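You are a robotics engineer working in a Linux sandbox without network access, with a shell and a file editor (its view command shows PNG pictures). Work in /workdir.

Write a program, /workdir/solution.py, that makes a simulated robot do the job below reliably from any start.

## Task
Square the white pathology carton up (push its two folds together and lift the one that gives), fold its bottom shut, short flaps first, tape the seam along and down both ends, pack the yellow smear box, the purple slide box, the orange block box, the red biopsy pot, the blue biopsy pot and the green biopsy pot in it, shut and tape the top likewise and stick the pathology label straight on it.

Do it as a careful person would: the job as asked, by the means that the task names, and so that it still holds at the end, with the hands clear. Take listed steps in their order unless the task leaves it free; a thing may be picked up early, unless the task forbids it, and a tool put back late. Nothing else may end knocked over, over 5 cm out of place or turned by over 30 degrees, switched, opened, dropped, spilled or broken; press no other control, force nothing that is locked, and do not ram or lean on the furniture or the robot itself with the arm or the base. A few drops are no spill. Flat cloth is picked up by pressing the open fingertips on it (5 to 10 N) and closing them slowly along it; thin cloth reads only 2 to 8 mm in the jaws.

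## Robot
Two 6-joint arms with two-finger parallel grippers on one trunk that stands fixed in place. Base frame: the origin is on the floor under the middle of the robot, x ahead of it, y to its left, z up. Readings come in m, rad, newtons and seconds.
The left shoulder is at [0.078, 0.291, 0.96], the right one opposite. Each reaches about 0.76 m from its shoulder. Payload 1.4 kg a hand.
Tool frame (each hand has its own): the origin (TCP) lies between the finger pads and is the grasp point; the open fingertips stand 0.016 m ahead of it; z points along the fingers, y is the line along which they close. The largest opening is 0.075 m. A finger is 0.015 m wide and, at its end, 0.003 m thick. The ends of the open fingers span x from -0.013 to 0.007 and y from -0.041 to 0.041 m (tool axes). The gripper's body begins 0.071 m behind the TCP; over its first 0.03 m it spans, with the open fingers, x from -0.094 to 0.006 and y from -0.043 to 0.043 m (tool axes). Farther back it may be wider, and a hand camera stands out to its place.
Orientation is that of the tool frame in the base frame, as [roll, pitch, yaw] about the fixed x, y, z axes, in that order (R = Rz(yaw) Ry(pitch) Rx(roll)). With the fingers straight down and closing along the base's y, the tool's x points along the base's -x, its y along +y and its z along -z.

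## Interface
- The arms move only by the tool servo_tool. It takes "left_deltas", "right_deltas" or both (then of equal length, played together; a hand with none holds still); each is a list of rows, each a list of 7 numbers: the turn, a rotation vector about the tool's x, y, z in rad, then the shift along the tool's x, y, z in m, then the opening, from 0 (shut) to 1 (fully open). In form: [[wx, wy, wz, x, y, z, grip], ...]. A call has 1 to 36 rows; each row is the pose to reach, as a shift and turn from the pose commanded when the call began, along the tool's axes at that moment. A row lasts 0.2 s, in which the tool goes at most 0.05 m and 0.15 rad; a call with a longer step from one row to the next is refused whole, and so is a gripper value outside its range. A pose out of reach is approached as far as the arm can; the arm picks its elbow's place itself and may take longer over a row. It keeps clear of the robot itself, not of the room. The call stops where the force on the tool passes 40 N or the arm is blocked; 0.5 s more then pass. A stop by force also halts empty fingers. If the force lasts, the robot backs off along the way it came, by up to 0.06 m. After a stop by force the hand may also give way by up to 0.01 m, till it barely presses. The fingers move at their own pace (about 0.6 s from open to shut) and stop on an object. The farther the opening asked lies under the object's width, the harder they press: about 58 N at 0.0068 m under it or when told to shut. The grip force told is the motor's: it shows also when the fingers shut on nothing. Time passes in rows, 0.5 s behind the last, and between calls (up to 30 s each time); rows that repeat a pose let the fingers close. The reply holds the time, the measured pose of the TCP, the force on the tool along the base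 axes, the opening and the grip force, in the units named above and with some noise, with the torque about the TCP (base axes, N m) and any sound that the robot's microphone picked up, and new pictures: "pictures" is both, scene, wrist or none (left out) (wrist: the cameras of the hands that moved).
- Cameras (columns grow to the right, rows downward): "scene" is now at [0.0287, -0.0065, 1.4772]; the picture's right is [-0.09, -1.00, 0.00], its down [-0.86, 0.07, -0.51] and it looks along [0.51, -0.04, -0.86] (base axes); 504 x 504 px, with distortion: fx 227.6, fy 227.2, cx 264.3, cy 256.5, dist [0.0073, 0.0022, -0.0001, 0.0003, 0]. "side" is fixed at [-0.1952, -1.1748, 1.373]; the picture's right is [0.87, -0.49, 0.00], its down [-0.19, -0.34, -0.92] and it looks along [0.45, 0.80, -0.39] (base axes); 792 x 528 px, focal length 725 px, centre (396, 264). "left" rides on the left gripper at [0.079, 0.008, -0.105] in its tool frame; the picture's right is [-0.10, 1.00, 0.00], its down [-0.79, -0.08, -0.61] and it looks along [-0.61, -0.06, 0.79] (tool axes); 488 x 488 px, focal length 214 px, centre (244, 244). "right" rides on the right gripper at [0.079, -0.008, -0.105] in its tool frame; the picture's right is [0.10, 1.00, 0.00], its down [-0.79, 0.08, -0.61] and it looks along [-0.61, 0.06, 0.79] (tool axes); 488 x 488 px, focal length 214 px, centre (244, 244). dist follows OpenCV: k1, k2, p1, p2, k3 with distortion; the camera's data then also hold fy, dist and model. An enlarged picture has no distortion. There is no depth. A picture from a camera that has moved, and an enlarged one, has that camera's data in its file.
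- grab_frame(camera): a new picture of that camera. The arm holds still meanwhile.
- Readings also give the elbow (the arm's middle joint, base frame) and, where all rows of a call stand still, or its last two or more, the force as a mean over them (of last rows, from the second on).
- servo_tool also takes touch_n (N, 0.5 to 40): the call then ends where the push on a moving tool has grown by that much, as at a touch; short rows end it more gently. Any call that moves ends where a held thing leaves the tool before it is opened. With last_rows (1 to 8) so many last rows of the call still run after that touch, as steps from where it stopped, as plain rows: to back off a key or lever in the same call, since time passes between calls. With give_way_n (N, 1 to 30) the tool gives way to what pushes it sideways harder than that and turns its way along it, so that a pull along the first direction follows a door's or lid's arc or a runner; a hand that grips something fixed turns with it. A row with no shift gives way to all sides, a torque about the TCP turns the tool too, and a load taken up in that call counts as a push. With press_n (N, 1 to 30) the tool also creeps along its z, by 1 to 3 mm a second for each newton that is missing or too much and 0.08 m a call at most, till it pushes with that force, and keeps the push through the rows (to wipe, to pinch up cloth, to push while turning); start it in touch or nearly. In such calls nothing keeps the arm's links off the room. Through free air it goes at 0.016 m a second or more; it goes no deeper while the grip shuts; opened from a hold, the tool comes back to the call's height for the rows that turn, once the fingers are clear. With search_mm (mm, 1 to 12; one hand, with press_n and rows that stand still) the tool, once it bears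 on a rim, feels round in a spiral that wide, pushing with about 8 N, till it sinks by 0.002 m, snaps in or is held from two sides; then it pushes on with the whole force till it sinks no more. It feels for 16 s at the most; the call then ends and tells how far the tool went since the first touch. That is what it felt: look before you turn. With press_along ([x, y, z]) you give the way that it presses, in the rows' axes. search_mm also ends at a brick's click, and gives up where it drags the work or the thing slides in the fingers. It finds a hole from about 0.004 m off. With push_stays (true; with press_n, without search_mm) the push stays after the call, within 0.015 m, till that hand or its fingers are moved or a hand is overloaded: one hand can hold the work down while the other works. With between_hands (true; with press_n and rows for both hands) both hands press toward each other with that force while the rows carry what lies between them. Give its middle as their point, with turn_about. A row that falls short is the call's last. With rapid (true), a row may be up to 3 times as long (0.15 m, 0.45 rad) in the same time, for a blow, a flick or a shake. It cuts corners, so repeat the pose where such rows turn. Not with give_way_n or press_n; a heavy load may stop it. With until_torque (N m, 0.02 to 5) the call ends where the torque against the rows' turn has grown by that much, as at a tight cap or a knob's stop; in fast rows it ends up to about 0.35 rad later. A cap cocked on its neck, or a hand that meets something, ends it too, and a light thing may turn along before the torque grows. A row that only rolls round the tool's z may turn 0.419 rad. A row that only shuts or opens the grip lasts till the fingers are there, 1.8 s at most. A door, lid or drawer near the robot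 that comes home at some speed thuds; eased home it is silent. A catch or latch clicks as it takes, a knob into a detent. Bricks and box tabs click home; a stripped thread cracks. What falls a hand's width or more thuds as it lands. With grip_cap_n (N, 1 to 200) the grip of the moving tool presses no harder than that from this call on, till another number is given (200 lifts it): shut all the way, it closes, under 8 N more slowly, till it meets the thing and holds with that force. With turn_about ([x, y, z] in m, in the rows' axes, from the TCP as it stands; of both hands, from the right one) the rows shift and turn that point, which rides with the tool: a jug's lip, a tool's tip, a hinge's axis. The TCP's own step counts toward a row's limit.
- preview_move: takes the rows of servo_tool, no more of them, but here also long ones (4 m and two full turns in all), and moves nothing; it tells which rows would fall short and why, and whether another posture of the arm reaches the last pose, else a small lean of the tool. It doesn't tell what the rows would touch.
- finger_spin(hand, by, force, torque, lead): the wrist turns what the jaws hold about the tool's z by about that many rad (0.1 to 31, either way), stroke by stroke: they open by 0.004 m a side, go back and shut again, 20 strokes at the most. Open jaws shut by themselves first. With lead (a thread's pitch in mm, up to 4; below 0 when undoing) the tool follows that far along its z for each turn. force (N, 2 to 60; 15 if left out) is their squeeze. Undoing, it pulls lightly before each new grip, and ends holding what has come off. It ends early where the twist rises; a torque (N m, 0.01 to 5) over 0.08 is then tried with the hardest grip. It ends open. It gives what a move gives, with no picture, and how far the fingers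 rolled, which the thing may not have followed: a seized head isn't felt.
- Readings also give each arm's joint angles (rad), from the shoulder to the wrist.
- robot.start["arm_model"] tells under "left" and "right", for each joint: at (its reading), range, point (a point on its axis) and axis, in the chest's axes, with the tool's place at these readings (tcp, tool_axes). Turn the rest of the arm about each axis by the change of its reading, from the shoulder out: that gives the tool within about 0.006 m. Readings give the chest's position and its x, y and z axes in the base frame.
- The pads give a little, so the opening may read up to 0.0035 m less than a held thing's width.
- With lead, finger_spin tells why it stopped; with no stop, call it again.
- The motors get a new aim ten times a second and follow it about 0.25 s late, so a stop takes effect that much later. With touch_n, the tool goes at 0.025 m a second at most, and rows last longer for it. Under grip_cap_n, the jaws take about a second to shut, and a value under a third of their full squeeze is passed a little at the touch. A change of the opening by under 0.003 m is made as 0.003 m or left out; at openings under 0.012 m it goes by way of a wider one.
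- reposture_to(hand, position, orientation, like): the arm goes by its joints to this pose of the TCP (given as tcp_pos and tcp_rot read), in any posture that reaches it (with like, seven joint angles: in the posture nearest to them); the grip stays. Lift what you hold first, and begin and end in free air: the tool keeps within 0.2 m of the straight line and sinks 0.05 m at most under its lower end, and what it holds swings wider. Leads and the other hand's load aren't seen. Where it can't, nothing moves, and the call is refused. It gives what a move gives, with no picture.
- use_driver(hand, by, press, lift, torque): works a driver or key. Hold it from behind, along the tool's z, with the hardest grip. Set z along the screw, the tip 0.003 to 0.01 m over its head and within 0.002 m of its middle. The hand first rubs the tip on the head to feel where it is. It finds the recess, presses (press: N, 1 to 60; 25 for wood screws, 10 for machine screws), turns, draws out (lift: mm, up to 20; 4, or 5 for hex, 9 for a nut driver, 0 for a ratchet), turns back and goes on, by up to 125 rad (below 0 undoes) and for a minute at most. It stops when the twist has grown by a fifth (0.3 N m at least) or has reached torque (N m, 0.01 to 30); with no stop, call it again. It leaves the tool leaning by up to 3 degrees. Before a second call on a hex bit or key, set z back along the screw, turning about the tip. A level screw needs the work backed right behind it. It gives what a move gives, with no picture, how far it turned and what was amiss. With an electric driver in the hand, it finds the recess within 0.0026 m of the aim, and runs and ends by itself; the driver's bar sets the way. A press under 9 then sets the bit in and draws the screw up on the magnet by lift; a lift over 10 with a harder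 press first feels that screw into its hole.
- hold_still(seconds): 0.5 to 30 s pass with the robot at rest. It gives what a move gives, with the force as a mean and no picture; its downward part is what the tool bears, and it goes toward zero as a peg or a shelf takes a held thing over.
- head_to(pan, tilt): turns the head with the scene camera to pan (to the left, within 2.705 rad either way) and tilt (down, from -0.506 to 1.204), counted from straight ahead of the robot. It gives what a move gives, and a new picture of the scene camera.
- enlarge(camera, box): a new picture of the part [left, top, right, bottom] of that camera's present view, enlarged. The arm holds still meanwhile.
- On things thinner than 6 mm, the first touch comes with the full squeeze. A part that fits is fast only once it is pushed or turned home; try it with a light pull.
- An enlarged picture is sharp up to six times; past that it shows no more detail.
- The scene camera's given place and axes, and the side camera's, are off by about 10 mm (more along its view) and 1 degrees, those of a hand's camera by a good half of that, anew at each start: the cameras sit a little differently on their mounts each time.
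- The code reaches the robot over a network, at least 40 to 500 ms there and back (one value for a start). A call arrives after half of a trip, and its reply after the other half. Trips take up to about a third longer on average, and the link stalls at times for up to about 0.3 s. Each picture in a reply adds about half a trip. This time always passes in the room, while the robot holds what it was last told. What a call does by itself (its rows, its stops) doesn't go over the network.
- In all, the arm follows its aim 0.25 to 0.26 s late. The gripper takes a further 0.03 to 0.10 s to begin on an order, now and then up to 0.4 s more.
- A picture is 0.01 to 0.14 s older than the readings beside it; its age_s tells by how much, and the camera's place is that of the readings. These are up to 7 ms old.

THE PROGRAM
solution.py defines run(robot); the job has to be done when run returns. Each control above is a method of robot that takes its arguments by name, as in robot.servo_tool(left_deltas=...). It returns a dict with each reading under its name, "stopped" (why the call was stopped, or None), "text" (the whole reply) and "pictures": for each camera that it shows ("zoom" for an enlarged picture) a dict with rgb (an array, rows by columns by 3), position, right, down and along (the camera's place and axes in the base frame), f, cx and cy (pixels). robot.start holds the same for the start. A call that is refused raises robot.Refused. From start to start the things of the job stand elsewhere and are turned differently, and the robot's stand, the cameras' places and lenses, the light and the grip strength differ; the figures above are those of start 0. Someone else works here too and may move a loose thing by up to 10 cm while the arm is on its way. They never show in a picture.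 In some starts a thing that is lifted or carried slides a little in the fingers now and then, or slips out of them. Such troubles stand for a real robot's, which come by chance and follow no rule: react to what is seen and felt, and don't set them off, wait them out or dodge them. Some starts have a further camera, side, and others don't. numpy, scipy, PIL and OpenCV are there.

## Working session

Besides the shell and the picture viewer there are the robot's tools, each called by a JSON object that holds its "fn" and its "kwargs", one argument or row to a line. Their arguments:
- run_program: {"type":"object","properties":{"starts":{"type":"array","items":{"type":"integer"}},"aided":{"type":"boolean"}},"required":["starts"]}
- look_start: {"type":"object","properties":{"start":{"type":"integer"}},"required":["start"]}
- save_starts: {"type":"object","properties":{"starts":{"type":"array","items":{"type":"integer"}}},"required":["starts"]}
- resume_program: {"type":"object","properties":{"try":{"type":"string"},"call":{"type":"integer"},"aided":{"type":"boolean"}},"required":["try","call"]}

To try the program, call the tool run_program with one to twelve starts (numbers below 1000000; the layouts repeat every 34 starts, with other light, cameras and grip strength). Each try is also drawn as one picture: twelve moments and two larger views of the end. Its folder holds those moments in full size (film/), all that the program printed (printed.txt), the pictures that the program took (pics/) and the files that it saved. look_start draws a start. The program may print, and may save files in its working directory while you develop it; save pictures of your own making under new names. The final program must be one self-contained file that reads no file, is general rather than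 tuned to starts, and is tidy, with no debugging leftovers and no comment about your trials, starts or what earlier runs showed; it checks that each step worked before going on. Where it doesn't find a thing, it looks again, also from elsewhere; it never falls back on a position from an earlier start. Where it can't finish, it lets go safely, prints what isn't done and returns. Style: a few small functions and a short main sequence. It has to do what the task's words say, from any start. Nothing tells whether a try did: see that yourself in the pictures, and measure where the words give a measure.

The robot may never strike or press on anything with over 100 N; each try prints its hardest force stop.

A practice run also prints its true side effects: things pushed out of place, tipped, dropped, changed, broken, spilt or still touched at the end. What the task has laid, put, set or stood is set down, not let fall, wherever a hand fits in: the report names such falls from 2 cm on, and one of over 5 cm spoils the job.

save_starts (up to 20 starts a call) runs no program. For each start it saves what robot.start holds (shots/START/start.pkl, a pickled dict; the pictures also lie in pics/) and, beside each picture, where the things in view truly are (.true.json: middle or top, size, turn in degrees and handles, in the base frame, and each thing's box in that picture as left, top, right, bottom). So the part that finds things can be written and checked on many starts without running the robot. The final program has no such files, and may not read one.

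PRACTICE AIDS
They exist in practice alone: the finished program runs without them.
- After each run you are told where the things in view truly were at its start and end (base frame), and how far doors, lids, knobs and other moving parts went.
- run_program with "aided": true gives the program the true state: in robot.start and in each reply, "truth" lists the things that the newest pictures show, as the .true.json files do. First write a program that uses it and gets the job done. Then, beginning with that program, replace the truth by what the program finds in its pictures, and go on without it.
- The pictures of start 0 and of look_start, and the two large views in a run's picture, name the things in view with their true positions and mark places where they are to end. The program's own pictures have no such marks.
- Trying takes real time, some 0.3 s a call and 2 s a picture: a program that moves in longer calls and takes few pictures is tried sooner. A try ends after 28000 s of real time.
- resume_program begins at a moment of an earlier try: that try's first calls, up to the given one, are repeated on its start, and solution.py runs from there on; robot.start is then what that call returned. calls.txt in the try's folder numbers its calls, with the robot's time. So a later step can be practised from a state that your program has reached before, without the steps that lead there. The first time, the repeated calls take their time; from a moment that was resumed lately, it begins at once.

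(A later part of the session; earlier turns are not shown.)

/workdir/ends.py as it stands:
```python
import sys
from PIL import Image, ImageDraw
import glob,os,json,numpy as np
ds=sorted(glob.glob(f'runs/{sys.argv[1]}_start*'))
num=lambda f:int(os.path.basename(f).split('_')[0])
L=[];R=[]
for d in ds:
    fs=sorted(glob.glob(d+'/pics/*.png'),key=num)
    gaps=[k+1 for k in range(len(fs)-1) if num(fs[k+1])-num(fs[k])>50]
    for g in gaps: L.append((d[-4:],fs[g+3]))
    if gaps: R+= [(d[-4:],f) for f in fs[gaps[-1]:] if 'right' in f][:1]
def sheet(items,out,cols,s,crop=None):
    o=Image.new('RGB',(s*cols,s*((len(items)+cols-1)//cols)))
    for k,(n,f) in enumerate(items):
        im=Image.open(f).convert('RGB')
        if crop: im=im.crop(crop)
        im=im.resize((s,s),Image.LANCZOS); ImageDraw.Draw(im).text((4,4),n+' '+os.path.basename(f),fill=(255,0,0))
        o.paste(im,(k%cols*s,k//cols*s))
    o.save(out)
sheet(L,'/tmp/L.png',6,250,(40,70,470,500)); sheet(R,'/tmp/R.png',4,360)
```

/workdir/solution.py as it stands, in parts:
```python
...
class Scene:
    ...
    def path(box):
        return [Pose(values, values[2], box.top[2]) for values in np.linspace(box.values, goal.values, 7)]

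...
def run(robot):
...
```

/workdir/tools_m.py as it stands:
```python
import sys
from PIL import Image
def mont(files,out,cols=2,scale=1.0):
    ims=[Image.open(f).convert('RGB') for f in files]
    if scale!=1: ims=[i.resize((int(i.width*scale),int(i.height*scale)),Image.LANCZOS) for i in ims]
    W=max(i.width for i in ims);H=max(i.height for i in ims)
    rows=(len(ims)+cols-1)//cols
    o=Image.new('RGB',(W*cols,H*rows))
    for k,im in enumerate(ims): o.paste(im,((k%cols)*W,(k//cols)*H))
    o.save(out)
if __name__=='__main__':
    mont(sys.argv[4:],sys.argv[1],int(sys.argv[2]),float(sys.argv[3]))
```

View /tmp/L.png

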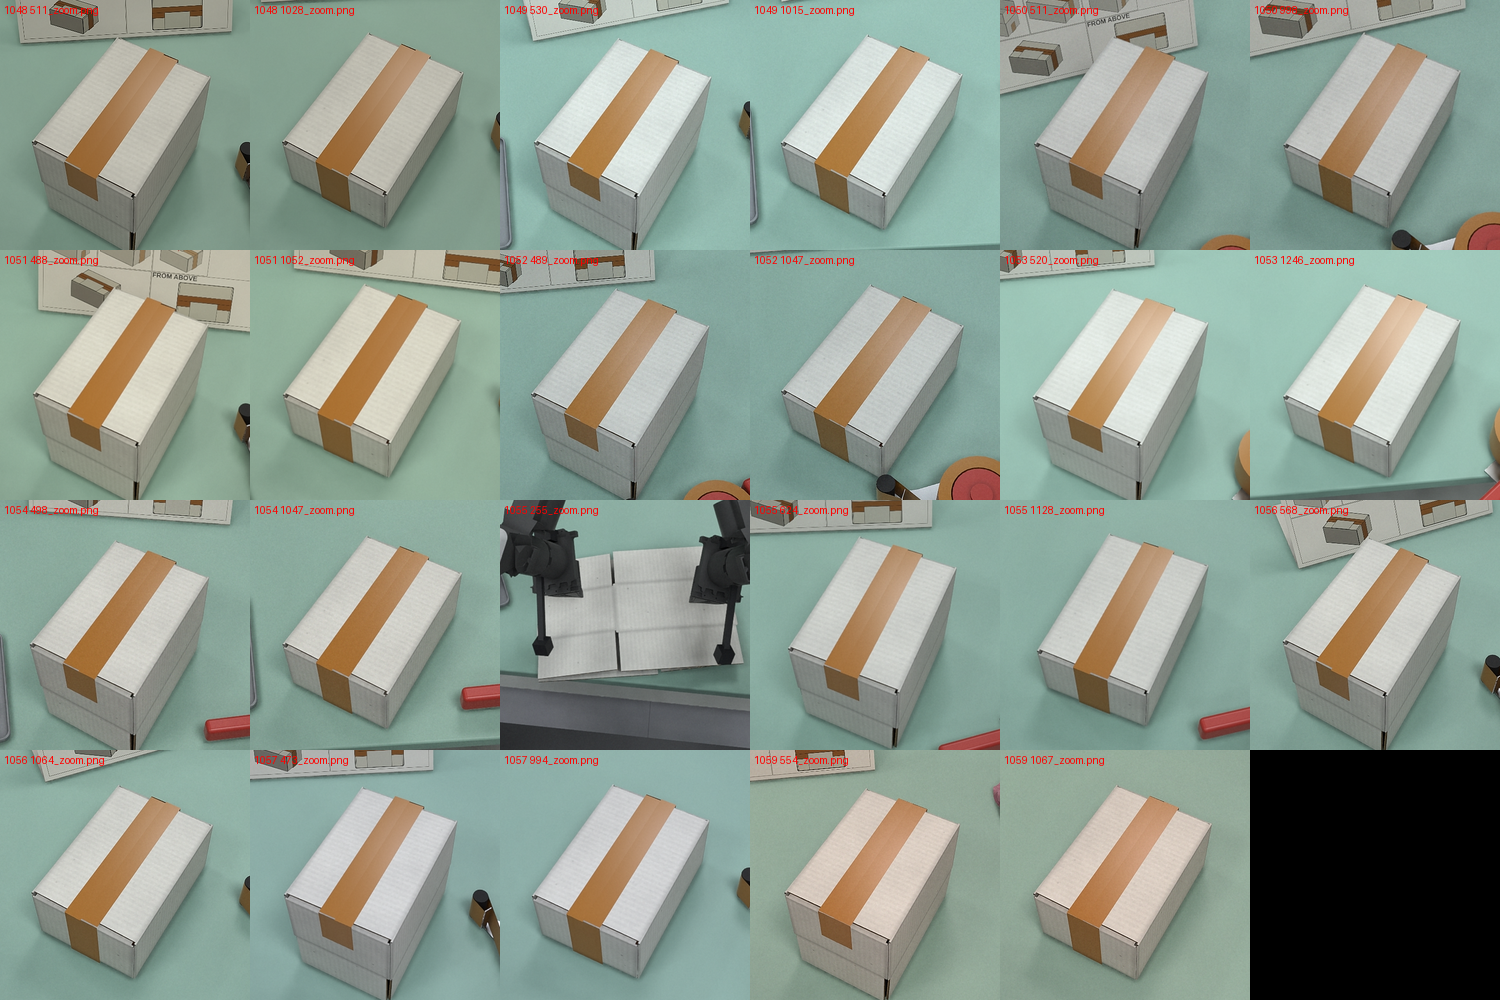

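{"fn": "run_program", "kwargs": {
  "starts": [1058,1060,1061,1062,1063,1064,1065,1066,1067,1068,1069,1070]
}}

```text
start 1058: the program ran to its end; ended at 1880 s after 1064 calls; force stops 0; side effects: none; picture: runs/134_start1058/film.png
truly, at the start (base frame, m): yellow smear box middle [0.495, 0.235, 0.755], turned 82.0 degrees; white pathology carton inside top [0.326, 0.014, 0.818], turned -93.0 degrees; purple slide box middle [0.328, 0.265, 0.759], turned 83.0 degrees; orange block box middle [0.411, 0.25, 0.761], turned 76.0 degrees; red biopsy pot middle [0.345, 0.359, 0.765], turned 80.0 degrees; blue biopsy pot middle [0.428, 0.344, 0.765], turned 80.0 degrees; green biopsy pot middle [0.512, 0.328, 0.765], turned 80.0 degrees; pathology label middle [0.379, -0.579, 0.815], turned -61.0 degrees; white pathology carton front bottom flap middle [0.282, 0.017, 0.742], turned to 0.0 degrees (shut 90.0, open 0.0); white pathology carton left bottom flap middle [0.287, 0.051, 0.748], turned to 0.0 degrees (shut 90.0, open 0.0); white pathology carton back bottom flap middle [0.273, -0.133, 0.751], turned to 0.0 degrees (shut 90.0, open 0.0); white pathology carton left wall middle [0.372, 0.047, 0.748], turned to 2.0 degrees (shut 90.0, open 0.0); white pathology carton back wall middle [0.362, -0.138, 0.751], turned to 178.0 degrees (shut 90.0, open 0.0); white pathology carton right bottom flap middle [0.275, -0.168, 0.744], turned to -0.0 degrees (shut 90.0, open 0.0); white pathology carton right wall middle [0.36, -0.173, 0.744], turned to 2.0 degrees (shut 90.0, open 0.0); white pathology carton left top flap middle [0.457, 0.042, 0.748], turned to 0.0 degrees (shut 90.0, open 0.0)
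truly, at the end (base frame, m): white pathology carton middle [0.434, 0.019, 0.792], turned 90.0 degrees; yellow smear box middle [0.47, 0.024, 0.756], turned -91.0 degrees; white pathology carton inside top [0.511, 0.019, 0.748], turned 90.0 degrees; purple slide box middle [0.541, 0.026, 0.76], turned 91.0 degrees; orange block box middle [0.481, 0.097, 0.764], turned -92.0 degrees; red biopsy pot middle [0.545, 0.089, 0.768], turned -127.0 degrees; blue biopsy pot middle [0.543, -0.045, 0.768], turned 83.0 degrees; green biopsy pot middle [0.478, -0.044, 0.768], turned 70.0 degrees; pathology label middle [0.478, 0.017, 0.845], turned 0.0 degrees; label feeder middle [0.402, -0.566, 0.777], turned -61.0 degrees; red tape gun middle [0.45, -0.366, 0.769], turned -4.0 degrees; specimen tray middle [0.418, 0.29, 0.746], turned 80.0 degrees
truly, parts that move: white pathology carton front bottom flap turns from 90 (shut) to 0 (open) degrees: 0 at the start, 0 to 90.3 on the way, 90 at the end; white pathology carton left bottom flap turns from 90 (shut) to 0 (open) degrees: 0 at the start, 0 to 148.9 on the way, 89.7 at the end; white pathology carton back bottom flap turns from 90 (shut) to 0 (open) degrees: 0 at the start, -23.3 to 90.3 on the way, 90 at the end; white pathology carton left wall turns from 90 (shut) to 0 (open) degrees: 2 at the start, 2 to 98.3 on the way, 88.8 at the end; white pathology carton back wall turns from 90 (shut) to 0 (open) degrees: 178 at the start, 45 to 178 on the way, 91.2 at the end; white pathology carton right bottom flap turns from 90 (shut) to 0 (open) degrees: -0 at the start, -0 to 146.1 on the way, 89.7 at the end; white pathology carton right wall turns from 90 (shut) to 0 (open) degrees: 2 at the start, 2 to 135 on the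 way, 88.8 at the end; white pathology carton left top flap turns from 90 (shut) to 0 (open) degrees: 0 at the start, -4.1 to 130 on the way, 89.9 at the end
Done.

start 1060: the program ran to its end; ended at 1719 s after 1068 calls; force stops 0; side effects: none; picture: runs/134_start1060/film.png
truly, at the start (base frame, m): white pathology carton middle [0.451, 0.075, 0.742], turned -72.0 degrees; yellow smear box middle [0.339, 0.296, 0.755], turned -10.0 degrees; white pathology carton inside top [0.409, 0.061, 0.818], turned -72.0 degrees; purple slide box middle [0.373, 0.462, 0.759], turned -9.0 degrees; orange block box middle [0.356, 0.379, 0.761], turned -16.0 degrees; red biopsy pot middle [0.466, 0.443, 0.765], turned -12.0 degrees; blue biopsy pot middle [0.449, 0.36, 0.765], turned -12.0 degrees; green biopsy pot middle [0.432, 0.277, 0.765], turned -12.0 degrees; pathology label middle [0.416, -0.459, 0.815], turned -75.0 degrees; specimen tray middle [0.395, 0.371, 0.746], turned -12.0 degrees; white pathology carton front bottom flap middle [0.367, 0.047, 0.742], turned to 0.0 degrees (shut 90.0, open 0.0); white pathology carton left bottom flap middle [0.359, 0.082, 0.748], turned to 0.0 degrees (shut 90.0, open 0.0); white pathology carton back bottom flap middle [0.413, -0.095, 0.751], turned to 0.0 degrees (shut 90.0, open 0.0); white pathology carton right bottom flap middle [0.428, -0.127, 0.744], turned to -0.0 degrees (shut 90.0, open 0.0); white pathology carton left wall middle [0.44, 0.108, 0.748], turned to 2.0 degrees (shut 90.0, open 0.0); white pathology carton back wall middle [0.498, -0.068, 0.751], turned to 178.0 degrees (shut 90.0, open 0.0)
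truly, at the end (base frame, m): white pathology carton middle [0.438, 0.017, 0.792], turned 90.0 degrees; yellow smear box middle [0.481, 0.012, 0.756], turned 92.0 degrees; white pathology carton inside top [0.515, 0.017, 0.748], turned 90.0 degrees; purple slide box middle [0.549, 0.014, 0.76], turned 91.0 degrees; orange block box middle [0.484, 0.093, 0.764], turned 96.0 degrees; red biopsy pot middle [0.549, 0.086, 0.768], turned 140.0 degrees; blue biopsy pot middle [0.547, -0.049, 0.768], turned -33.0 degrees; green biopsy pot middle [0.482, -0.05, 0.768], turned -15.0 degrees; pathology label middle [0.482, 0.013, 0.846], turned 0.0 degrees; label feeder middle [0.441, -0.452, 0.777], turned -75.0 degrees; specimen tray middle [0.395, 0.371, 0.746], turned -12.0 degrees; red tape gun middle [0.427, -0.272, 0.769], turned -12.0 degrees
truly, parts that move: white pathology carton front bottom flap turns from 90 (shut) to 0 (open) degrees: 0 at the start, 0 to 90.3 on the way, 90 at the end; white pathology carton left bottom flap turns from 90 (shut) to 0 (open) degrees: 0 at the start, 0 to 147.3 on the way, 89.7 at the end; white pathology carton back bottom flap turns from 90 (shut) to 0 (open) degrees: 0 at the start, -14 to 90.3 on the way, 90 at the end; white pathology carton right bottom flap turns from 90 (shut) to 0 (open) degrees: -0 at the start, -0 to 139 on the way, 89.7 at the end; white pathology carton left wall turns from 90 (shut) to 0 (open) degrees: 2 at the start, 2 to 135 on the way, 89.2 at the end; white pathology carton back wall turns from 90 (shut) to 0 (open) degrees: 178 at the start, 45 to 178 on the way, 90.9 at the end; white pathology carton left top flap turns from 90 (shut) to 0 (open) degrees: 0 at the start, -1.6 to 130 on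 the way, 89.9 at the end; white pathology carton front top flap turns from 90 (shut) to 0 (open) degrees: 0 at the start, -11.8 to 90.3 on the way, 90.2 at the end
Done.

start 1061: the program ran to its end; ended at 1925 s after 1115 calls; force stops 0; side effects: none; picture: runs/134_start1061/film.png
truly, at the start (base frame, m): white pathology carton middle [0.5, 0.113, 0.742], turned -102.0 degrees; yellow smear box middle [0.513, 0.509, 0.755], turned -172.0 degrees; white pathology carton inside top [0.457, 0.122, 0.818], turned -102.0 degrees; purple slide box middle [0.531, 0.34, 0.759], turned -171.0 degrees; orange block box middle [0.522, 0.425, 0.761], turned -178.0 degrees; red biopsy pot middle [0.437, 0.33, 0.765], turned -174.0 degrees; blue biopsy pot middle [0.428, 0.415, 0.765], turned -174.0 degrees; green biopsy pot middle [0.419, 0.499, 0.765], turned -174.0 degrees; pathology label middle [0.527, -0.405, 0.815], turned -90.0 degrees; white pathology carton back bottom flap middle [0.382, -0.016, 0.751], turned to 0.0 degrees (shut 90.0, open 0.0); white pathology carton right bottom flap middle [0.379, -0.051, 0.744], turned to -0.0 degrees (shut 90.0, open 0.0); white pathology carton front bottom flap middle [0.413, 0.131, 0.742], turned to 0.0 degrees (shut 90.0, open 0.0); white pathology carton left bottom flap middle [0.424, 0.164, 0.748], turned to 0.0 degrees (shut 90.0, open 0.0); white pathology carton back wall middle [0.469, -0.034, 0.751], turned to 178.0 degrees (shut 90.0, open 0.0); specimen tray middle [0.482, 0.421, 0.746], turned -174.0 degrees; white pathology carton left wall middle [0.507, 0.147, 0.748], turned to 2.0 degrees (shut 90.0, open 0.0)
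truly, at the end (base frame, m): white pathology carton middle [0.432, 0.016, 0.792], turned 91.0 degrees; yellow smear box middle [0.475, 0.014, 0.756], turned -87.0 degrees; white pathology carton inside top [0.508, 0.018, 0.748], turned 91.0 degrees; purple slide box middle [0.538, 0.025, 0.76], turned -89.0 degrees; orange block box middle [0.473, 0.091, 0.764], turned -82.0 degrees; red biopsy pot middle [0.541, 0.09, 0.768], turned -20.0 degrees; blue biopsy pot middle [0.539, -0.041, 0.768], turned 172.0 degrees; green biopsy pot middle [0.477, -0.048, 0.768], turned 165.0 degrees; pathology label middle [0.477, 0.012, 0.846], turned 1.0 degrees; specimen tray middle [0.482, 0.421, 0.746], turned -174.0 degrees; label feeder middle [0.553, -0.404, 0.777], turned -90.0 degrees
truly, parts that move: white pathology carton back bottom flap turns from 90 (shut) to 0 (open) degrees: 0 at the start, -17.5 to 90.3 on the way, 90 at the end; white pathology carton right bottom flap turns from 90 (shut) to 0 (open) degrees: -0 at the start, -0.2 to 143 on the way, 89.7 at the end; white pathology carton front bottom flap turns from 90 (shut) to 0 (open) degrees: 0 at the start, -0.8 to 90.3 on the way, 90 at the end; white pathology carton left bottom flap turns from 90 (shut) to 0 (open) degrees: 0 at the start, 0 to 149.2 on the way, 89.7 at the end; white pathology carton back wall turns from 90 (shut) to 0 (open) degrees: 178 at the start, 45 to 178 on the way, 91.1 at the end; white pathology carton left wall turns from 90 (shut) to 0 (open) degrees: 2 at the start, 2 to 135 on the way, 88.9 at the end; white pathology carton back top flap turns from 90 (shut) to 0 (open) degrees: 0 at the start, -0.6 to 90.3 on the way, 90.2 at the end; white pathology carton left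 top flap turns from 90 (shut) to 0 (open) degrees: 0 at the start, -2.7 to 130 on the way, 89.9 at the end
Done.

start 1062: the program ran to its end; ended at 1989 s after 1112 calls; force stops 0; side effects: none; picture: runs/134_start1062/film.png
truly, at the start (base frame, m): white pathology carton middle [0.458, -0.01, 0.742], turned -104.0 degrees; yellow smear box middle [0.508, 0.379, 0.755], turned -172.0 degrees; white pathology carton inside top [0.414, 0.001, 0.818], turned -104.0 degrees; purple slide box middle [0.525, 0.21, 0.759], turned -171.0 degrees; orange block box middle [0.516, 0.295, 0.761], turned -178.0 degrees; red biopsy pot middle [0.43, 0.201, 0.765], turned -174.0 degrees; blue biopsy pot middle [0.422, 0.285, 0.765], turned -174.0 degrees; green biopsy pot middle [0.414, 0.37, 0.765], turned -174.0 degrees; pathology label middle [0.427, -0.543, 0.815], turned -106.0 degrees; white pathology carton back bottom flap middle [0.335, -0.134, 0.751], turned to 0.0 degrees (shut 90.0, open 0.0); white pathology carton front bottom flap middle [0.371, 0.011, 0.742], turned to 0.0 degrees (shut 90.0, open 0.0); white pathology carton right bottom flap middle [0.33, -0.169, 0.744], turned to -0.0 degrees (shut 90.0, open 0.0); white pathology carton left bottom flap middle [0.384, 0.045, 0.748], turned to 0.0 degrees (shut 90.0, open 0.0); white pathology carton back wall middle [0.421, -0.156, 0.751], turned to 178.0 degrees (shut 90.0, open 0.0); white pathology carton right wall middle [0.413, -0.19, 0.744], turned to 2.0 degrees (shut 90.0, open 0.0); white pathology carton left wall middle [0.466, 0.024, 0.748], turned to 2.0 degrees (shut 90.0, open 0.0)
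truly, at the end (base frame, m): white pathology carton middle [0.435, 0.016, 0.792], turned 87.0 degrees; yellow smear box middle [0.476, 0.018, 0.756], turned -91.0 degrees; white pathology carton inside top [0.512, 0.012, 0.748], turned 87.0 degrees; purple slide box middle [0.545, 0.018, 0.76], turned -92.0 degrees; orange block box middle [0.479, 0.09, 0.764], turned -91.0 degrees; red biopsy pot middle [0.549, 0.082, 0.768], turned -29.0 degrees; blue biopsy pot middle [0.541, -0.054, 0.768], turned -174.0 degrees; green biopsy pot middle [0.478, -0.051, 0.768], turned 153.0 degrees; pathology label middle [0.477, 0.011, 0.845], turned -3.0 degrees; label feeder middle [0.452, -0.55, 0.777], turned -106.0 degrees; red tape gun middle [0.488, -0.369, 0.769], turned -7.0 degrees; specimen tray middle [0.477, 0.291, 0.746], turned -174.0 degrees
truly, parts that move: white pathology carton back bottom flap turns from 90 (shut) to 0 (open) degrees: 0 at the start, -14.2 to 90.3 on the way, 90 at the end; white pathology carton front bottom flap turns from 90 (shut) to 0 (open) degrees: 0 at the start, -0.4 to 90.3 on the way, 90 at the end; white pathology carton right bottom flap turns from 90 (shut) to 0 (open) degrees: -0 at the start, -0 to 140.2 on the way, 89.7 at the end; white pathology carton left bottom flap turns from 90 (shut) to 0 (open) degrees: 0 at the start, 0 to 148.4 on the way, 89.7 at the end; white pathology carton back wall turns from 90 (shut) to 0 (open) degrees: 178 at the start, 45 to 178 on the way, 91.2 at the end; white pathology carton right wall turns from 90 (shut) to 0 (open) degrees: 2 at the start, 2 to 135 on the way, 88.8 at the end; white pathology carton left wall turns from 90 (shut) to 0 (open) degrees: 2 at the start, 2 to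 135 on the way, 88.8 at the end; white pathology carton left top flap turns from 90 (shut) to 0 (open) degrees: 0 at the start, -3.6 to 130 on the way, 89.9 at the end
Done.

start 1063: the program ran to its end; ended at 1847 s after 1175 calls; force stops 1, the hardest at 40 N; side effects: none; picture: runs/134_start1063/film.png
truly, at the start (base frame, m): white pathology carton middle [0.477, 0.031, 0.742], turned -83.0 degrees; yellow smear box middle [0.528, 0.404, 0.755], turned 158.0 degrees; white pathology carton inside top [0.433, 0.026, 0.818], turned -83.0 degrees; purple slide box middle [0.458, 0.249, 0.759], turned 159.0 degrees; orange block box middle [0.493, 0.327, 0.761], turned 152.0 degrees; red biopsy pot middle [0.372, 0.288, 0.765], turned 156.0 degrees; blue biopsy pot middle [0.407, 0.366, 0.765], turned 156.0 degrees; green biopsy pot middle [0.442, 0.443, 0.765], turned 156.0 degrees; pathology label middle [0.49, -0.513, 0.815], turned -106.0 degrees; white pathology carton front bottom flap middle [0.389, 0.021, 0.742], turned to 0.0 degrees (shut 90.0, open 0.0); specimen tray middle [0.457, 0.343, 0.746], turned 156.0 degrees; white pathology carton back bottom flap middle [0.407, -0.128, 0.751], turned to 0.0 degrees (shut 90.0, open 0.0); white pathology carton left bottom flap middle [0.389, 0.056, 0.748], turned to 0.0 degrees (shut 90.0, open 0.0); white pathology carton right bottom flap middle [0.415, -0.162, 0.744], turned to -0.0 degrees (shut 90.0, open 0.0); white pathology carton left wall middle [0.473, 0.066, 0.748], turned to 2.0 degrees (shut 90.0, open 0.0); white pathology carton back wall middle [0.495, -0.118, 0.751], turned to 178.0 degrees (shut 90.0, open 0.0)
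truly, at the end (base frame, m): white pathology carton middle [0.432, 0.017, 0.792], turned 90.0 degrees; yellow smear box middle [0.472, 0.021, 0.756], turned -89.0 degrees; white pathology carton inside top [0.509, 0.017, 0.748], turned 90.0 degrees; purple slide box middle [0.542, 0.014, 0.76], turned -89.0 degrees; orange block box middle [0.479, 0.094, 0.764], turned -89.0 degrees; red biopsy pot middle [0.546, 0.088, 0.768], turned -35.0 degrees; blue biopsy pot middle [0.543, -0.048, 0.768], turned 134.0 degrees; green biopsy pot middle [0.479, -0.051, 0.768], turned 128.0 degrees; pathology label middle [0.472, 0.015, 0.845], turned 1.0 degrees; label feeder middle [0.515, -0.52, 0.777], turned -106.0 degrees; specimen tray middle [0.457, 0.347, 0.746], turned 156.0 degrees; red tape gun middle [0.474, -0.349, 0.769], turned -2.0 degrees
truly, parts that move: white pathology carton front bottom flap turns from 90 (shut) to 0 (open) degrees: 0 at the start, 0 to 90.3 on the way, 90 at the end; white pathology carton back bottom flap turns from 90 (shut) to 0 (open) degrees: 0 at the start, -14.6 to 90.3 on the way, 90 at the end; white pathology carton left bottom flap turns from 90 (shut) to 0 (open) degrees: 0 at the start, 0 to 147.6 on the way, 89.7 at the end; white pathology carton right bottom flap turns from 90 (shut) to 0 (open) degrees: -0 at the start, -0 to 147.5 on the way, 89.7 at the end; white pathology carton left wall turns from 90 (shut) to 0 (open) degrees: 2 at the start, 2 to 95.8 on the way, 88.9 at the end; white pathology carton back wall turns from 90 (shut) to 0 (open) degrees: 178 at the start, 45 to 178 on the way, 91.1 at the end; white pathology carton right wall turns from 90 (shut) to 0 (open) degrees: 2 at the start, 2 to 135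 on the way, 88.9 at the end; white pathology carton left top flap turns from 90 (shut) to 0 (open) degrees: 0 at the start, -1.7 to 130 on the way, 89.9 at the end
square_up has not worked: stopped in row 3 (left hand): the force on the tool passed its limit at 40 N (the readings are from after the stop); the commanded pose is now the measured one.
return_gun has not worked: stopped in row 4 (right hand): the held thing left the tool; the commanded pose is now the measured one.
Done.

start 1064: the program ran to its end; ended at 1833 s after 1090 calls; force stops 0; side effects: none; picture: runs/134_start1064/film.png
truly, at the start (base frame, m): yellow smear box middle [0.339, 0.453, 0.755], turned -92.0 degrees; white pathology carton inside top [0.371, 0.003, 0.818], turned -95.0 degrees; purple slide box middle [0.508, 0.44, 0.759], turned -91.0 degrees; orange block box middle [0.424, 0.447, 0.761], turned -98.0 degrees; red biopsy pot middle [0.501, 0.346, 0.765], turned -94.0 degrees; blue biopsy pot middle [0.416, 0.352, 0.765], turned -94.0 degrees; green biopsy pot middle [0.332, 0.358, 0.765], turned -94.0 degrees; pathology label middle [0.41, -0.512, 0.815], turned -73.0 degrees; white pathology carton left bottom flap middle [0.334, 0.041, 0.748], turned to 0.0 degrees (shut 90.0, open 0.0); white pathology carton front bottom flap middle [0.327, 0.007, 0.742], turned to 0.0 degrees (shut 90.0, open 0.0); white pathology carton back bottom flap middle [0.314, -0.143, 0.751], turned to 0.0 degrees (shut 90.0, open 0.0); white pathology carton left wall middle [0.419, 0.034, 0.748], turned to 2.0 degrees (shut 90.0, open 0.0); white pathology carton right bottom flap middle [0.315, -0.178, 0.744], turned to -0.0 degrees (shut 90.0, open 0.0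); white pathology carton back wall middle [0.403, -0.15, 0.751], turned to 178.0 degrees (shut 90.0, open 0.0); white pathology carton right wall middle [0.4, -0.186, 0.744], turned to 2.0 degrees (shut 90.0, open 0.0); white pathology carton left top flap middle [0.503, 0.027, 0.748], turned to 0.0 degrees (shut 90.0, open 0.0)
truly, at the end (base frame, m): white pathology carton middle [0.435, 0.01, 0.792], turned 91.0 degrees; yellow smear box middle [0.476, 0.016, 0.756], turned -89.0 degrees; white pathology carton inside top [0.512, 0.012, 0.748], turned 91.0 degrees; purple slide box middle [0.546, 0.019, 0.76], turned -88.0 degrees; orange block box middle [0.477, 0.088, 0.764], turned -89.0 degrees; red biopsy pot middle [0.549, 0.08, 0.768], turned 81.0 degrees; blue biopsy pot middle [0.545, -0.05, 0.768], turned -101.0 degrees; green biopsy pot middle [0.478, -0.053, 0.768], turned -124.0 degrees; pathology label middle [0.478, 0.008, 0.846], turned 1.0 degrees; label feeder middle [0.435, -0.504, 0.777], turned -73.0 degrees; specimen tray middle [0.421, 0.407, 0.746], turned -94.0 degrees; red tape gun middle [0.439, -0.335, 0.769], turned 0.0 degrees
truly, parts that move: white pathology carton left bottom flap turns from 90 (shut) to 0 (open) degrees: 0 at the start, 0 to 148.6 on the way, 89.7 at the end; white pathology carton front bottom flap turns from 90 (shut) to 0 (open) degrees: 0 at the start, 0 to 90.3 on the way, 90 at the end; white pathology carton back bottom flap turns from 90 (shut) to 0 (open) degrees: 0 at the start, -13.9 to 90.3 on the way, 90 at the end; white pathology carton left wall turns from 90 (shut) to 0 (open) degrees: 2 at the start, 2 to 135 on the way, 88.9 at the end; white pathology carton right bottom flap turns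 from 90 (shut) to 0 (open) degrees: -0 at the start, -0 to 139.8 on the way, 89.7 at the end; white pathology carton back wall turns from 90 (shut) to 0 (open) degrees: 178 at the start, 45 to 178 on the way, 91.1 at the end; white pathology carton right wall turns from 90 (shut) to 0 (open) degrees: 2 at the start, 2 to 135 on the way, 88.9 at the end; white pathology carton left top flap turns from 90 (shut) to 0 (open) degrees: 0 at the start, -2.4 to 130 on the way, 89.9 at the end
Done.

start 1065: the program ran to its end; ended at 1714 s after 1087 calls; force stops 0; side effects: none; picture: runs/134_start1065/film.png
truly, at the start (base frame, m): white pathology carton middle [0.46, -0.03, 0.742], turned -90.0 degrees; yellow smear box middle [0.367, 0.25, 0.755], turned -38.0 degrees; white pathology carton inside top [0.415, -0.03, 0.818], turned -90.0 degrees; purple slide box middle [0.476, 0.38, 0.759], turned -37.0 degrees; orange block box middle [0.421, 0.315, 0.761], turned -44.0 degrees; red biopsy pot middle [0.549, 0.318, 0.765], turned -40.0 degrees; blue biopsy pot middle [0.494, 0.253, 0.765], turned -40.0 degrees; green biopsy pot middle [0.439, 0.189, 0.765], turned -40.0 degrees; pathology label middle [0.464, -0.54, 0.815], turned -90.0 degrees; white pathology carton left bottom flap middle [0.375, 0.005, 0.748], turned to 0.0 degrees (shut 90.0, open 0.0); white pathology carton front bottom flap middle [0.371, -0.03, 0.742], turned to 0.0 degrees (shut 90.0, open 0.0); white pathology carton back bottom flap middle [0.371, -0.18, 0.751], turned to 0.0 degrees (shut 90.0, open 0.0); white pathology carton left wall middle [0.46, 0.005, 0.748], turned to 2.0 degrees (shut 90.0, open 0.0); white pathology carton right bottom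 flap middle [0.375, -0.215, 0.744], turned to -0.0 degrees (shut 90.0, open 0.0); white pathology carton back wall middle [0.46, -0.18, 0.751], turned to 178.0 degrees (shut 90.0, open 0.0); white pathology carton right wall middle [0.46, -0.215, 0.744], turned to 2.0 degrees (shut 90.0, open 0.0)
truly, at the end (base frame, m): white pathology carton middle [0.452, 0.0, 0.792], turned 94.0 degrees; yellow smear box middle [0.491, 0.0, 0.758], turned 93.0 degrees; white pathology carton inside top [0.529, 0.005, 0.748], turned 94.0 degrees; purple slide box middle [0.558, 0.006, 0.762], turned 93.0 degrees; orange block box middle [0.493, 0.08, 0.764], turned 92.0 degrees; red biopsy pot middle [0.558, 0.071, 0.768], turned 132.0 degrees; blue biopsy pot middle [0.565, -0.054, 0.768], turned -39.0 degrees; green biopsy pot middle [0.499, -0.059, 0.768], turned -31.0 degrees; pathology label middle [0.496, 0.002, 0.845], turned 5.0 degrees; label feeder middle [0.49, -0.54, 0.777], turned -90.0 degrees; red tape gun middle [0.489, -0.394, 0.769], turned 1.0 degrees; specimen tray middle [0.449, 0.292, 0.746], turned -42.0 degrees
truly, parts that move: white pathology carton left bottom flap turns from 90 (shut) to 0 (open) degrees: 0 at the start, 0 to 148.8 on the way, 89.7 at the end; white pathology carton front bottom flap turns from 90 (shut) to 0 (open) degrees: 0 at the start, 0 to 90.3 on the way, 90 at the end; white pathology carton back bottom flap turns from 90 (shut) to 0 (open) degrees: 0 at the start, -14.7 to 90.3 on the way, 90 at the end; white pathology carton left wall turns from 90 (shut) to 0 (open) degrees: 2 at the start, 2 to 135 on the way, 88.8 at the end; white pathology carton right bottom flap turns from 90 (shut) to 0 (open) degrees: -0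 at the start, -0 to 147.2 on the way, 89.7 at the end; white pathology carton back wall turns from 90 (shut) to 0 (open) degrees: 178 at the start, 45 to 178 on the way, 91.2 at the end; white pathology carton right wall turns from 90 (shut) to 0 (open) degrees: 2 at the start, 2 to 135 on the way, 88.8 at the end; white pathology carton left top flap turns from 90 (shut) to 0 (open) degrees: 0 at the start, -2.1 to 130 on the way, 89.9 at the end
Done.

start 1066: the program ran to its end; ended at 2081 s after 1114 calls; force stops 0; side effects: none; picture: runs/134_start1066/film.png
truly, at the start (base frame, m): white pathology carton middle [0.445, 0.148, 0.742], turned -88.0 degrees; yellow smear box middle [0.31, 0.479, 0.755], turned -85.0 degrees; white pathology carton inside top [0.401, 0.147, 0.818], turned -88.0 degrees; purple slide box middle [0.479, 0.49, 0.759], turned -84.0 degrees; orange block box middle [0.395, 0.485, 0.761], turned -91.0 degrees; red biopsy pot middle [0.485, 0.395, 0.765], turned -87.0 degrees; blue biopsy pot middle [0.4, 0.39, 0.765], turned -87.0 degrees; green biopsy pot middle [0.316, 0.385, 0.765], turned -87.0 degrees; pathology label middle [0.4, -0.431, 0.815], turned -73.0 degrees; white pathology carton back bottom flap middle [0.361, -0.004, 0.751], turned to 0.0 degrees (shut 90.0, open 0.0); white pathology carton front bottom flap middle [0.357, 0.146, 0.742], turned to 0.0 degrees (shut 90.0, open 0.0); white pathology carton left bottom flap middle [0.36, 0.181, 0.748], turned to 0.0 degrees (shut 90.0, open 0.0); white pathology carton back wall middle [0.45, -0.002, 0.751], turned to 178.0 degrees (shut 90.0, open 0.0); white pathology carton left wall middle [0.445, 0.183, 0.748], turned to 2.0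 degrees (shut 90.0, open 0.0); white pathology carton back top flap middle [0.538, 0.001, 0.751], turned to 0.0 degrees (shut 90.0, open 0.0); specimen tray middle [0.397, 0.445, 0.746], turned -87.0 degrees
truly, at the end (base frame, m): white pathology carton middle [0.434, 0.021, 0.792], turned 89.0 degrees; yellow smear box middle [0.47, 0.025, 0.756], turned 89.0 degrees; white pathology carton inside top [0.511, 0.02, 0.748], turned 89.0 degrees; purple slide box middle [0.542, 0.026, 0.76], turned -90.0 degrees; orange block box middle [0.48, 0.097, 0.764], turned -90.0 degrees; red biopsy pot middle [0.546, 0.087, 0.768], turned 63.0 degrees; blue biopsy pot middle [0.541, -0.042, 0.768], turned -105.0 degrees; green biopsy pot middle [0.475, -0.042, 0.768], turned -116.0 degrees; pathology label middle [0.475, 0.018, 0.845], turned -1.0 degrees; label feeder middle [0.425, -0.423, 0.777], turned -73.0 degrees; specimen tray middle [0.397, 0.445, 0.746], turned -87.0 degrees
truly, parts that move: white pathology carton back bottom flap turns from 90 (shut) to 0 (open) degrees: 0 at the start, -21.8 to 90.3 on the way, 90 at the end; white pathology carton front bottom flap turns from 90 (shut) to 0 (open) degrees: 0 at the start, 0 to 90.3 on the way, 90 at the end; white pathology carton left bottom flap turns from 90 (shut) to 0 (open) degrees: 0 at the start, 0 to 148.4 on the way, 89.7 at the end; white pathology carton back wall turns from 90 (shut) to 0 (open) degrees: 178 at the start, 45 to 178 on the way, 91.2 at the end; white pathology carton left wall turns from 90 (shut) to 0 (open) degrees: 2 at the start, 2 to 135 on the way, 88.8 at the end; white pathology carton back top flap turns from 90 (shut) to 0 (open) degrees: 0 at the start, -0.5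 to 90.3 on the way, 90.2 at the end; white pathology carton left top flap turns from 90 (shut) to 0 (open) degrees: 0 at the start, -2.4 to 130 on the way, 90 at the end; white pathology carton front top flap turns from 90 (shut) to 0 (open) degrees: 0 at the start, -12.7 to 90.3 on the way, 90.3 at the end
pack has not worked: stopped in row 6 (left hand): the held thing left the tool; the commanded pose is now the measured one.
Done.

start 1067: the program ran to its end; ended at 1659 s after 1057 calls; force stops 0; side effects: none; picture: runs/134_start1067/film.png
truly, at the start (base frame, m): white pathology carton middle [0.488, 0.012, 0.742], turned -106.0 degrees; yellow smear box middle [0.514, 0.454, 0.755], turned -178.0 degrees; white pathology carton inside top [0.445, 0.024, 0.818], turned -106.0 degrees; purple slide box middle [0.514, 0.284, 0.759], turned -177.0 degrees; orange block box middle [0.514, 0.369, 0.761], turned 176.0 degrees; red biopsy pot middle [0.419, 0.284, 0.765], turned -180.0 degrees; blue biopsy pot middle [0.419, 0.369, 0.765], turned -180.0 degrees; green biopsy pot middle [0.419, 0.454, 0.765], turned -180.0 degrees; white pathology carton back bottom flap middle [0.361, -0.107, 0.751], turned to 0.0 degrees (shut 90.0, open 0.0); specimen tray middle [0.474, 0.369, 0.746], turned -180.0 degrees; white pathology carton right bottom flap middle [0.355, -0.142, 0.744], turned to -0.0 degrees (shut 90.0, open 0.0); white pathology carton front bottom flap middle [0.402, 0.037, 0.742], turned to 0.0 degrees (shut 90.0, open 0.0); white pathology carton left bottom flap middle [0.416, 0.069, 0.748], turned to 0.0 degrees (shut 90.0, open 0.0); white pathology carton back wall middle [0.446, -0.132, 0.751], turned to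 178.0 degrees (shut 90.0, open 0.0); white pathology carton left wall middle [0.497, 0.046, 0.748], turned to 2.0 degrees (shut 90.0, open 0.0); white pathology carton back top flap middle [0.531, -0.157, 0.751], turned to 0.0 degrees (shut 90.0, open 0.0)
truly, at the end (base frame, m): white pathology carton middle [0.441, 0.019, 0.792], turned 93.0 degrees; yellow smear box middle [0.475, 0.02, 0.758], turned -86.0 degrees; white pathology carton inside top [0.517, 0.023, 0.748], turned 93.0 degrees; purple slide box middle [0.546, 0.031, 0.76], turned -86.0 degrees; orange block box middle [0.479, 0.096, 0.764], turned -84.0 degrees; red biopsy pot middle [0.548, 0.093, 0.768], turned -26.0 degrees; blue biopsy pot middle [0.553, -0.034, 0.768], turned 165.0 degrees; green biopsy pot middle [0.49, -0.039, 0.768], turned 156.0 degrees; pathology label middle [0.488, 0.021, 0.846], turned 4.0 degrees; label feeder middle [0.51, -0.519, 0.777], turned -101.0 degrees; specimen tray middle [0.474, 0.369, 0.746], turned -180.0 degrees; red tape gun middle [0.482, -0.335, 0.769], turned 3.0 degrees
truly, parts that move: white pathology carton back bottom flap turns from 90 (shut) to 0 (open) degrees: 0 at the start, -22.1 to 90.3 on the way, 90 at the end; white pathology carton right bottom flap turns from 90 (shut) to 0 (open) degrees: -0 at the start, -0 to 137.8 on the way, 89.7 at the end; white pathology carton front bottom flap turns from 90 (shut) to 0 (open) degrees: 0 at the start, -1.3 to 90.3 on the way, 90 at the end; white pathology carton left bottom flap turns from 90 (shut) to 0 (open) degrees: 0 at the start, 0 to 147.8 on the way, 89.7 at the end; white pathology carton back wall turns from 90 (shut) to 0 (open) degrees: 178 at the start, 45 to 178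 on the way, 91.1 at the end; white pathology carton left wall turns from 90 (shut) to 0 (open) degrees: 2 at the start, 2 to 135 on the way, 88.9 at the end; white pathology carton back top flap turns from 90 (shut) to 0 (open) degrees: 0 at the start, -0.3 to 90.3 on the way, 90.2 at the end; white pathology carton front top flap turns from 90 (shut) to 0 (open) degrees: 0 at the start, -10 to 90.3 on the way, 90.3 at the end
Done.

start 1068: the program ran to its end; ended at 2173 s after 1064 calls; force stops 0; side effects: none; picture: runs/134_start1068/film.png
truly, at the start (base frame, m): white pathology carton middle [0.47, 0.032, 0.742], turned -78.0 degrees; yellow smear box middle [0.385, 0.374, 0.755], turned -71.0 degrees; white pathology carton inside top [0.427, 0.023, 0.818], turned -78.0 degrees; purple slide box middle [0.547, 0.423, 0.759], turned -70.0 degrees; orange block box middle [0.466, 0.399, 0.761], turned -77.0 degrees; red biopsy pot middle [0.575, 0.333, 0.765], turned -73.0 degrees; blue biopsy pot middle [0.494, 0.308, 0.765], turned -73.0 degrees; green biopsy pot middle [0.412, 0.283, 0.765], turned -73.0 degrees; pathology label middle [0.495, -0.501, 0.815], turned -81.0 degrees; white pathology carton front bottom flap middle [0.384, 0.013, 0.742], turned to 0.0 degrees (shut 90.0, open 0.0); white pathology carton left bottom flap middle [0.38, 0.048, 0.748], turned to 0.0 degrees (shut 90.0, open 0.0); white pathology carton back bottom flap middle [0.415, -0.133, 0.751], turned to 0.0 degrees (shut 90.0, open 0.0); white pathology carton right bottom flap middle [0.427, -0.167, 0.744], turned to -0.0 degrees (shut 90.0, open 0.0); white pathology carton left wall middle [0.463, 0.066, 0.748], turned to 2.0 degrees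 (shut 90.0, open 0.0); white pathology carton back wall middle [0.502, -0.114, 0.751], turned to 178.0 degrees (shut 90.0, open 0.0); specimen tray middle [0.478, 0.36, 0.746], turned -73.0 degrees
truly, at the end (base frame, m): white pathology carton middle [0.435, 0.017, 0.792], turned 90.0 degrees; yellow smear box middle [0.481, 0.022, 0.756], turned 90.0 degrees; white pathology carton inside top [0.512, 0.017, 0.748], turned 90.0 degrees; purple slide box middle [0.541, 0.031, 0.761], turned -87.0 degrees; orange block box middle [0.481, 0.095, 0.764], turned 92.0 degrees; red biopsy pot middle [0.552, 0.095, 0.768], turned 39.0 degrees; blue biopsy pot middle [0.538, -0.055, 0.768], turned -160.0 degrees; green biopsy pot middle [0.472, -0.052, 0.768], turned -78.0 degrees; pathology label middle [0.477, 0.013, 0.845], turned 0.0 degrees; label feeder middle [0.521, -0.497, 0.777], turned -81.0 degrees; specimen tray middle [0.477, 0.36, 0.746], turned -73.0 degrees; red tape gun middle [0.507, -0.331, 0.769], turned 7.0 degrees
truly, parts that move: white pathology carton front bottom flap turns from 90 (shut) to 0 (open) degrees: 0 at the start, -0.4 to 90.3 on the way, 90 at the end; white pathology carton left bottom flap turns from 90 (shut) to 0 (open) degrees: 0 at the start, 0 to 147.8 on the way, 89.7 at the end; white pathology carton back bottom flap turns from 90 (shut) to 0 (open) degrees: 0 at the start, -24.1 to 90.3 on the way, 90 at the end; white pathology carton right bottom flap turns from 90 (shut) to 0 (open) degrees: -0 at the start, -0 to 140.2 on the way, 89.7 at the end; white pathology carton left wall turns from 90 (shut) to 0 (open) degrees: 2 at the start, 2 to 135 on the way, 88.8 at the end; white pathology carton back wall turns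 from 90 (shut) to 0 (open) degrees: 178 at the start, 45 to 178 on the way, 91.2 at the end; white pathology carton right wall turns from 90 (shut) to 0 (open) degrees: 2 at the start, 2 to 135 on the way, 88.8 at the end; white pathology carton left top flap turns from 90 (shut) to 0 (open) degrees: 0 at the start, -2 to 130 on the way, 89.9 at the end
Done.

start 1069: the program ran to its end; ended at 1915 s after 1188 calls; force stops 0; side effects: none; picture: runs/134_start1069/film.png
truly, at the start (base frame, m): yellow smear box middle [0.387, 0.427, 0.755], turned -59.0 degrees; white pathology carton inside top [0.415, 0.12, 0.818], turned -90.0 degrees; purple slide box middle [0.536, 0.509, 0.759], turned -58.0 degrees; orange block box middle [0.462, 0.468, 0.761], turned -65.0 degrees; red biopsy pot middle [0.582, 0.426, 0.765], turned -61.0 degrees; blue biopsy pot middle [0.507, 0.385, 0.765], turned -61.0 degrees; green biopsy pot middle [0.433, 0.344, 0.765], turned -61.0 degrees; pathology label middle [0.464, -0.39, 0.815], turned -90.0 degrees; white pathology carton back bottom flap middle [0.371, -0.03, 0.751], turned to 0.0 degrees (shut 90.0, open 0.0); white pathology carton front bottom flap middle [0.371, 0.12, 0.742], turned to 0.0 degrees (shut 90.0, open 0.0); white pathology carton right bottom flap middle [0.375, -0.065, 0.744], turned to -0.0 degrees (shut 90.0, open 0.0); white pathology carton left bottom flap middle [0.375, 0.155, 0.748], turned to 0.0 degrees (shut 90.0, open 0.0); white pathology carton back wall middle [0.46, -0.03, 0.751], turned to 178.0 degrees (shut 90.0, open 0.0); white pathology carton right wall middle [0.46, -0.065, 0.744], turned to 2.0 degrees (shut 90.0, open 0.0); white pathology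 carton left wall middle [0.46, 0.155, 0.748], turned to 2.0 degrees (shut 90.0, open 0.0); white pathology carton back top flap middle [0.549, -0.03, 0.751], turned to 0.0 degrees (shut 90.0, open 0.0)
truly, at the end (base frame, m): white pathology carton middle [0.437, 0.018, 0.792], turned 90.0 degrees; yellow smear box middle [0.478, 0.016, 0.758], turned 91.0 degrees; white pathology carton inside top [0.514, 0.018, 0.748], turned 90.0 degrees; purple slide box middle [0.553, 0.019, 0.762], turned -90.0 degrees; orange block box middle [0.478, 0.095, 0.764], turned 92.0 degrees; red biopsy pot middle [0.545, 0.083, 0.768], turned 90.0 degrees; blue biopsy pot middle [0.548, -0.041, 0.768], turned -82.0 degrees; green biopsy pot middle [0.484, -0.049, 0.768], turned -71.0 degrees; pathology label middle [0.477, 0.016, 0.845], turned -1.0 degrees; specimen tray middle [0.481, 0.433, 0.746], turned -61.0 degrees; label feeder middle [0.49, -0.39, 0.777], turned -90.0 degrees
truly, parts that move: white pathology carton back bottom flap turns from 90 (shut) to 0 (open) degrees: 0 at the start, -12.5 to 90.3 on the way, 90 at the end; white pathology carton front bottom flap turns from 90 (shut) to 0 (open) degrees: 0 at the start, 0 to 90.3 on the way, 90 at the end; white pathology carton right bottom flap turns from 90 (shut) to 0 (open) degrees: -0 at the start, -0 to 144.4 on the way, 89.7 at the end; white pathology carton left bottom flap turns from 90 (shut) to 0 (open) degrees: 0 at the start, 0 to 148.4 on the way, 89.7 at the end; white pathology carton back wall turns from 90 (shut) to 0 (open) degrees: 178 at the start, 45 to 178 on the way, 91.1 at the end; white pathology carton right wall turns from 90 (shut) to 0 (open) degrees: 2 at the start, 2 to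 135 on the way, 88.9 at the end; white pathology carton left wall turns from 90 (shut) to 0 (open) degrees: 2 at the start, 2 to 135 on the way, 88.9 at the end; white pathology carton back top flap turns from 90 (shut) to 0 (open) degrees: 0 at the start, -1 to 90.3 on the way, 90.2 at the end
pack has not worked: the fingers do not get down beside the purple slide box.
Done.

start 1070: the program ran to its end; ended at 1712 s after 1082 calls; force stops 0; side effects: none; picture: runs/134_start1070/film.png
truly, at the start (base frame, m): white pathology carton middle [0.476, -0.02, 0.742], turned -103.0 degrees; yellow smear box middle [0.379, 0.267, 0.755], turned -56.0 degrees; white pathology carton inside top [0.432, -0.01, 0.818], turned -103.0 degrees; purple slide box middle [0.522, 0.358, 0.759], turned -55.0 degrees; orange block box middle [0.45, 0.312, 0.761], turned -62.0 degrees; red biopsy pot middle [0.573, 0.278, 0.765], turned -58.0 degrees; blue biopsy pot middle [0.501, 0.232, 0.765], turned -58.0 degrees; green biopsy pot middle [0.43, 0.186, 0.765], turned -58.0 degrees; pathology label middle [0.486, -0.575, 0.815], turned -73.0 degrees; white pathology carton back bottom flap middle [0.355, -0.146, 0.751], turned to 0.0 degrees (shut 90.0, open 0.0); white pathology carton right bottom flap middle [0.351, -0.181, 0.744], turned to -0.0 degrees (shut 90.0, open 0.0); white pathology carton front bottom flap middle [0.389, 0.0, 0.742], turned to 0.0 degrees (shut 90.0, open 0.0); white pathology carton left bottom flap middle [0.401, 0.034, 0.748], turned to 0.0 degrees (shut 90.0, open 0.0); white pathology carton back wall middle [0.442, -0.166, 0.751], turned to 178.0 degrees (shut 90.0, open 0.0); white pathology carton right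 wall middle [0.434, -0.2, 0.744], turned to 2.0 degrees (shut 90.0, open 0.0); white pathology carton left wall middle [0.483, 0.015, 0.748], turned to 2.0 degrees (shut 90.0, open 0.0)
truly, at the end (base frame, m): white pathology carton middle [0.436, 0.007, 0.792], turned 93.0 degrees; yellow smear box middle [0.48, 0.005, 0.756], turned 92.0 degrees; white pathology carton inside top [0.513, 0.011, 0.748], turned 93.0 degrees; purple slide box middle [0.548, 0.02, 0.76], turned 93.0 degrees; orange block box middle [0.478, 0.086, 0.764], turned 94.0 degrees; red biopsy pot middle [0.547, 0.082, 0.768], turned 96.0 degrees; blue biopsy pot middle [0.548, -0.045, 0.768], turned -52.0 degrees; green biopsy pot middle [0.477, -0.057, 0.768], turned -48.0 degrees; pathology label middle [0.484, 0.008, 0.846], turned 4.0 degrees; label feeder middle [0.511, -0.567, 0.777], turned -73.0 degrees; red tape gun middle [0.489, -0.366, 0.769], turned -10.0 degrees; specimen tray middle [0.468, 0.283, 0.746], turned -60.0 degrees
truly, parts that move: white pathology carton back bottom flap turns from 90 (shut) to 0 (open) degrees: 0 at the start, -18.8 to 90.3 on the way, 90 at the end; white pathology carton right bottom flap turns from 90 (shut) to 0 (open) degrees: -0 at the start, -0 to 144.9 on the way, 89.7 at the end; white pathology carton front bottom flap turns from 90 (shut) to 0 (open) degrees: 0 at the start, -0.1 to 90.3 on the way, 90 at the end; white pathology carton left bottom flap turns from 90 (shut) to 0 (open) degrees: 0 at the start, 0 to 148.3 on the way, 89.7 at the end; white pathology carton back wall turns from 90 (shut) to 0 (open) degrees: 178 at the start, 45 to 178 on the way, 91.2 at the end; white pathology carton right wall turns from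 90 (shut) to 0 (open) degrees: 2 at the start, 2 to 135 on the way, 88.8 at the end; white pathology carton left wall turns from 90 (shut) to 0 (open) degrees: 2 at the start, 2 to 135 on the way, 88.8 at the end; white pathology carton left top flap turns from 90 (shut) to 0 (open) degrees: 0 at the start, -1.1 to 130 on the way, 89.9 at the end
Done.
```

```bash
cd /workdir && cp solution.py safe_134.py && python ends.py 134; python - <<'E'
import glob,os,subprocess
num=lambda f:int(os.path.basename(f).split('_')[0])
fs=[max(glob.glob(d+'/pics/*_zoom.png'),key=num) for d in sorted(glob.glob('runs/134_start*'))]
subprocess.run(['python','tools_m.py','/tmp/m.png','4','0.75',*fs])
E
```

```text
(no output)
```

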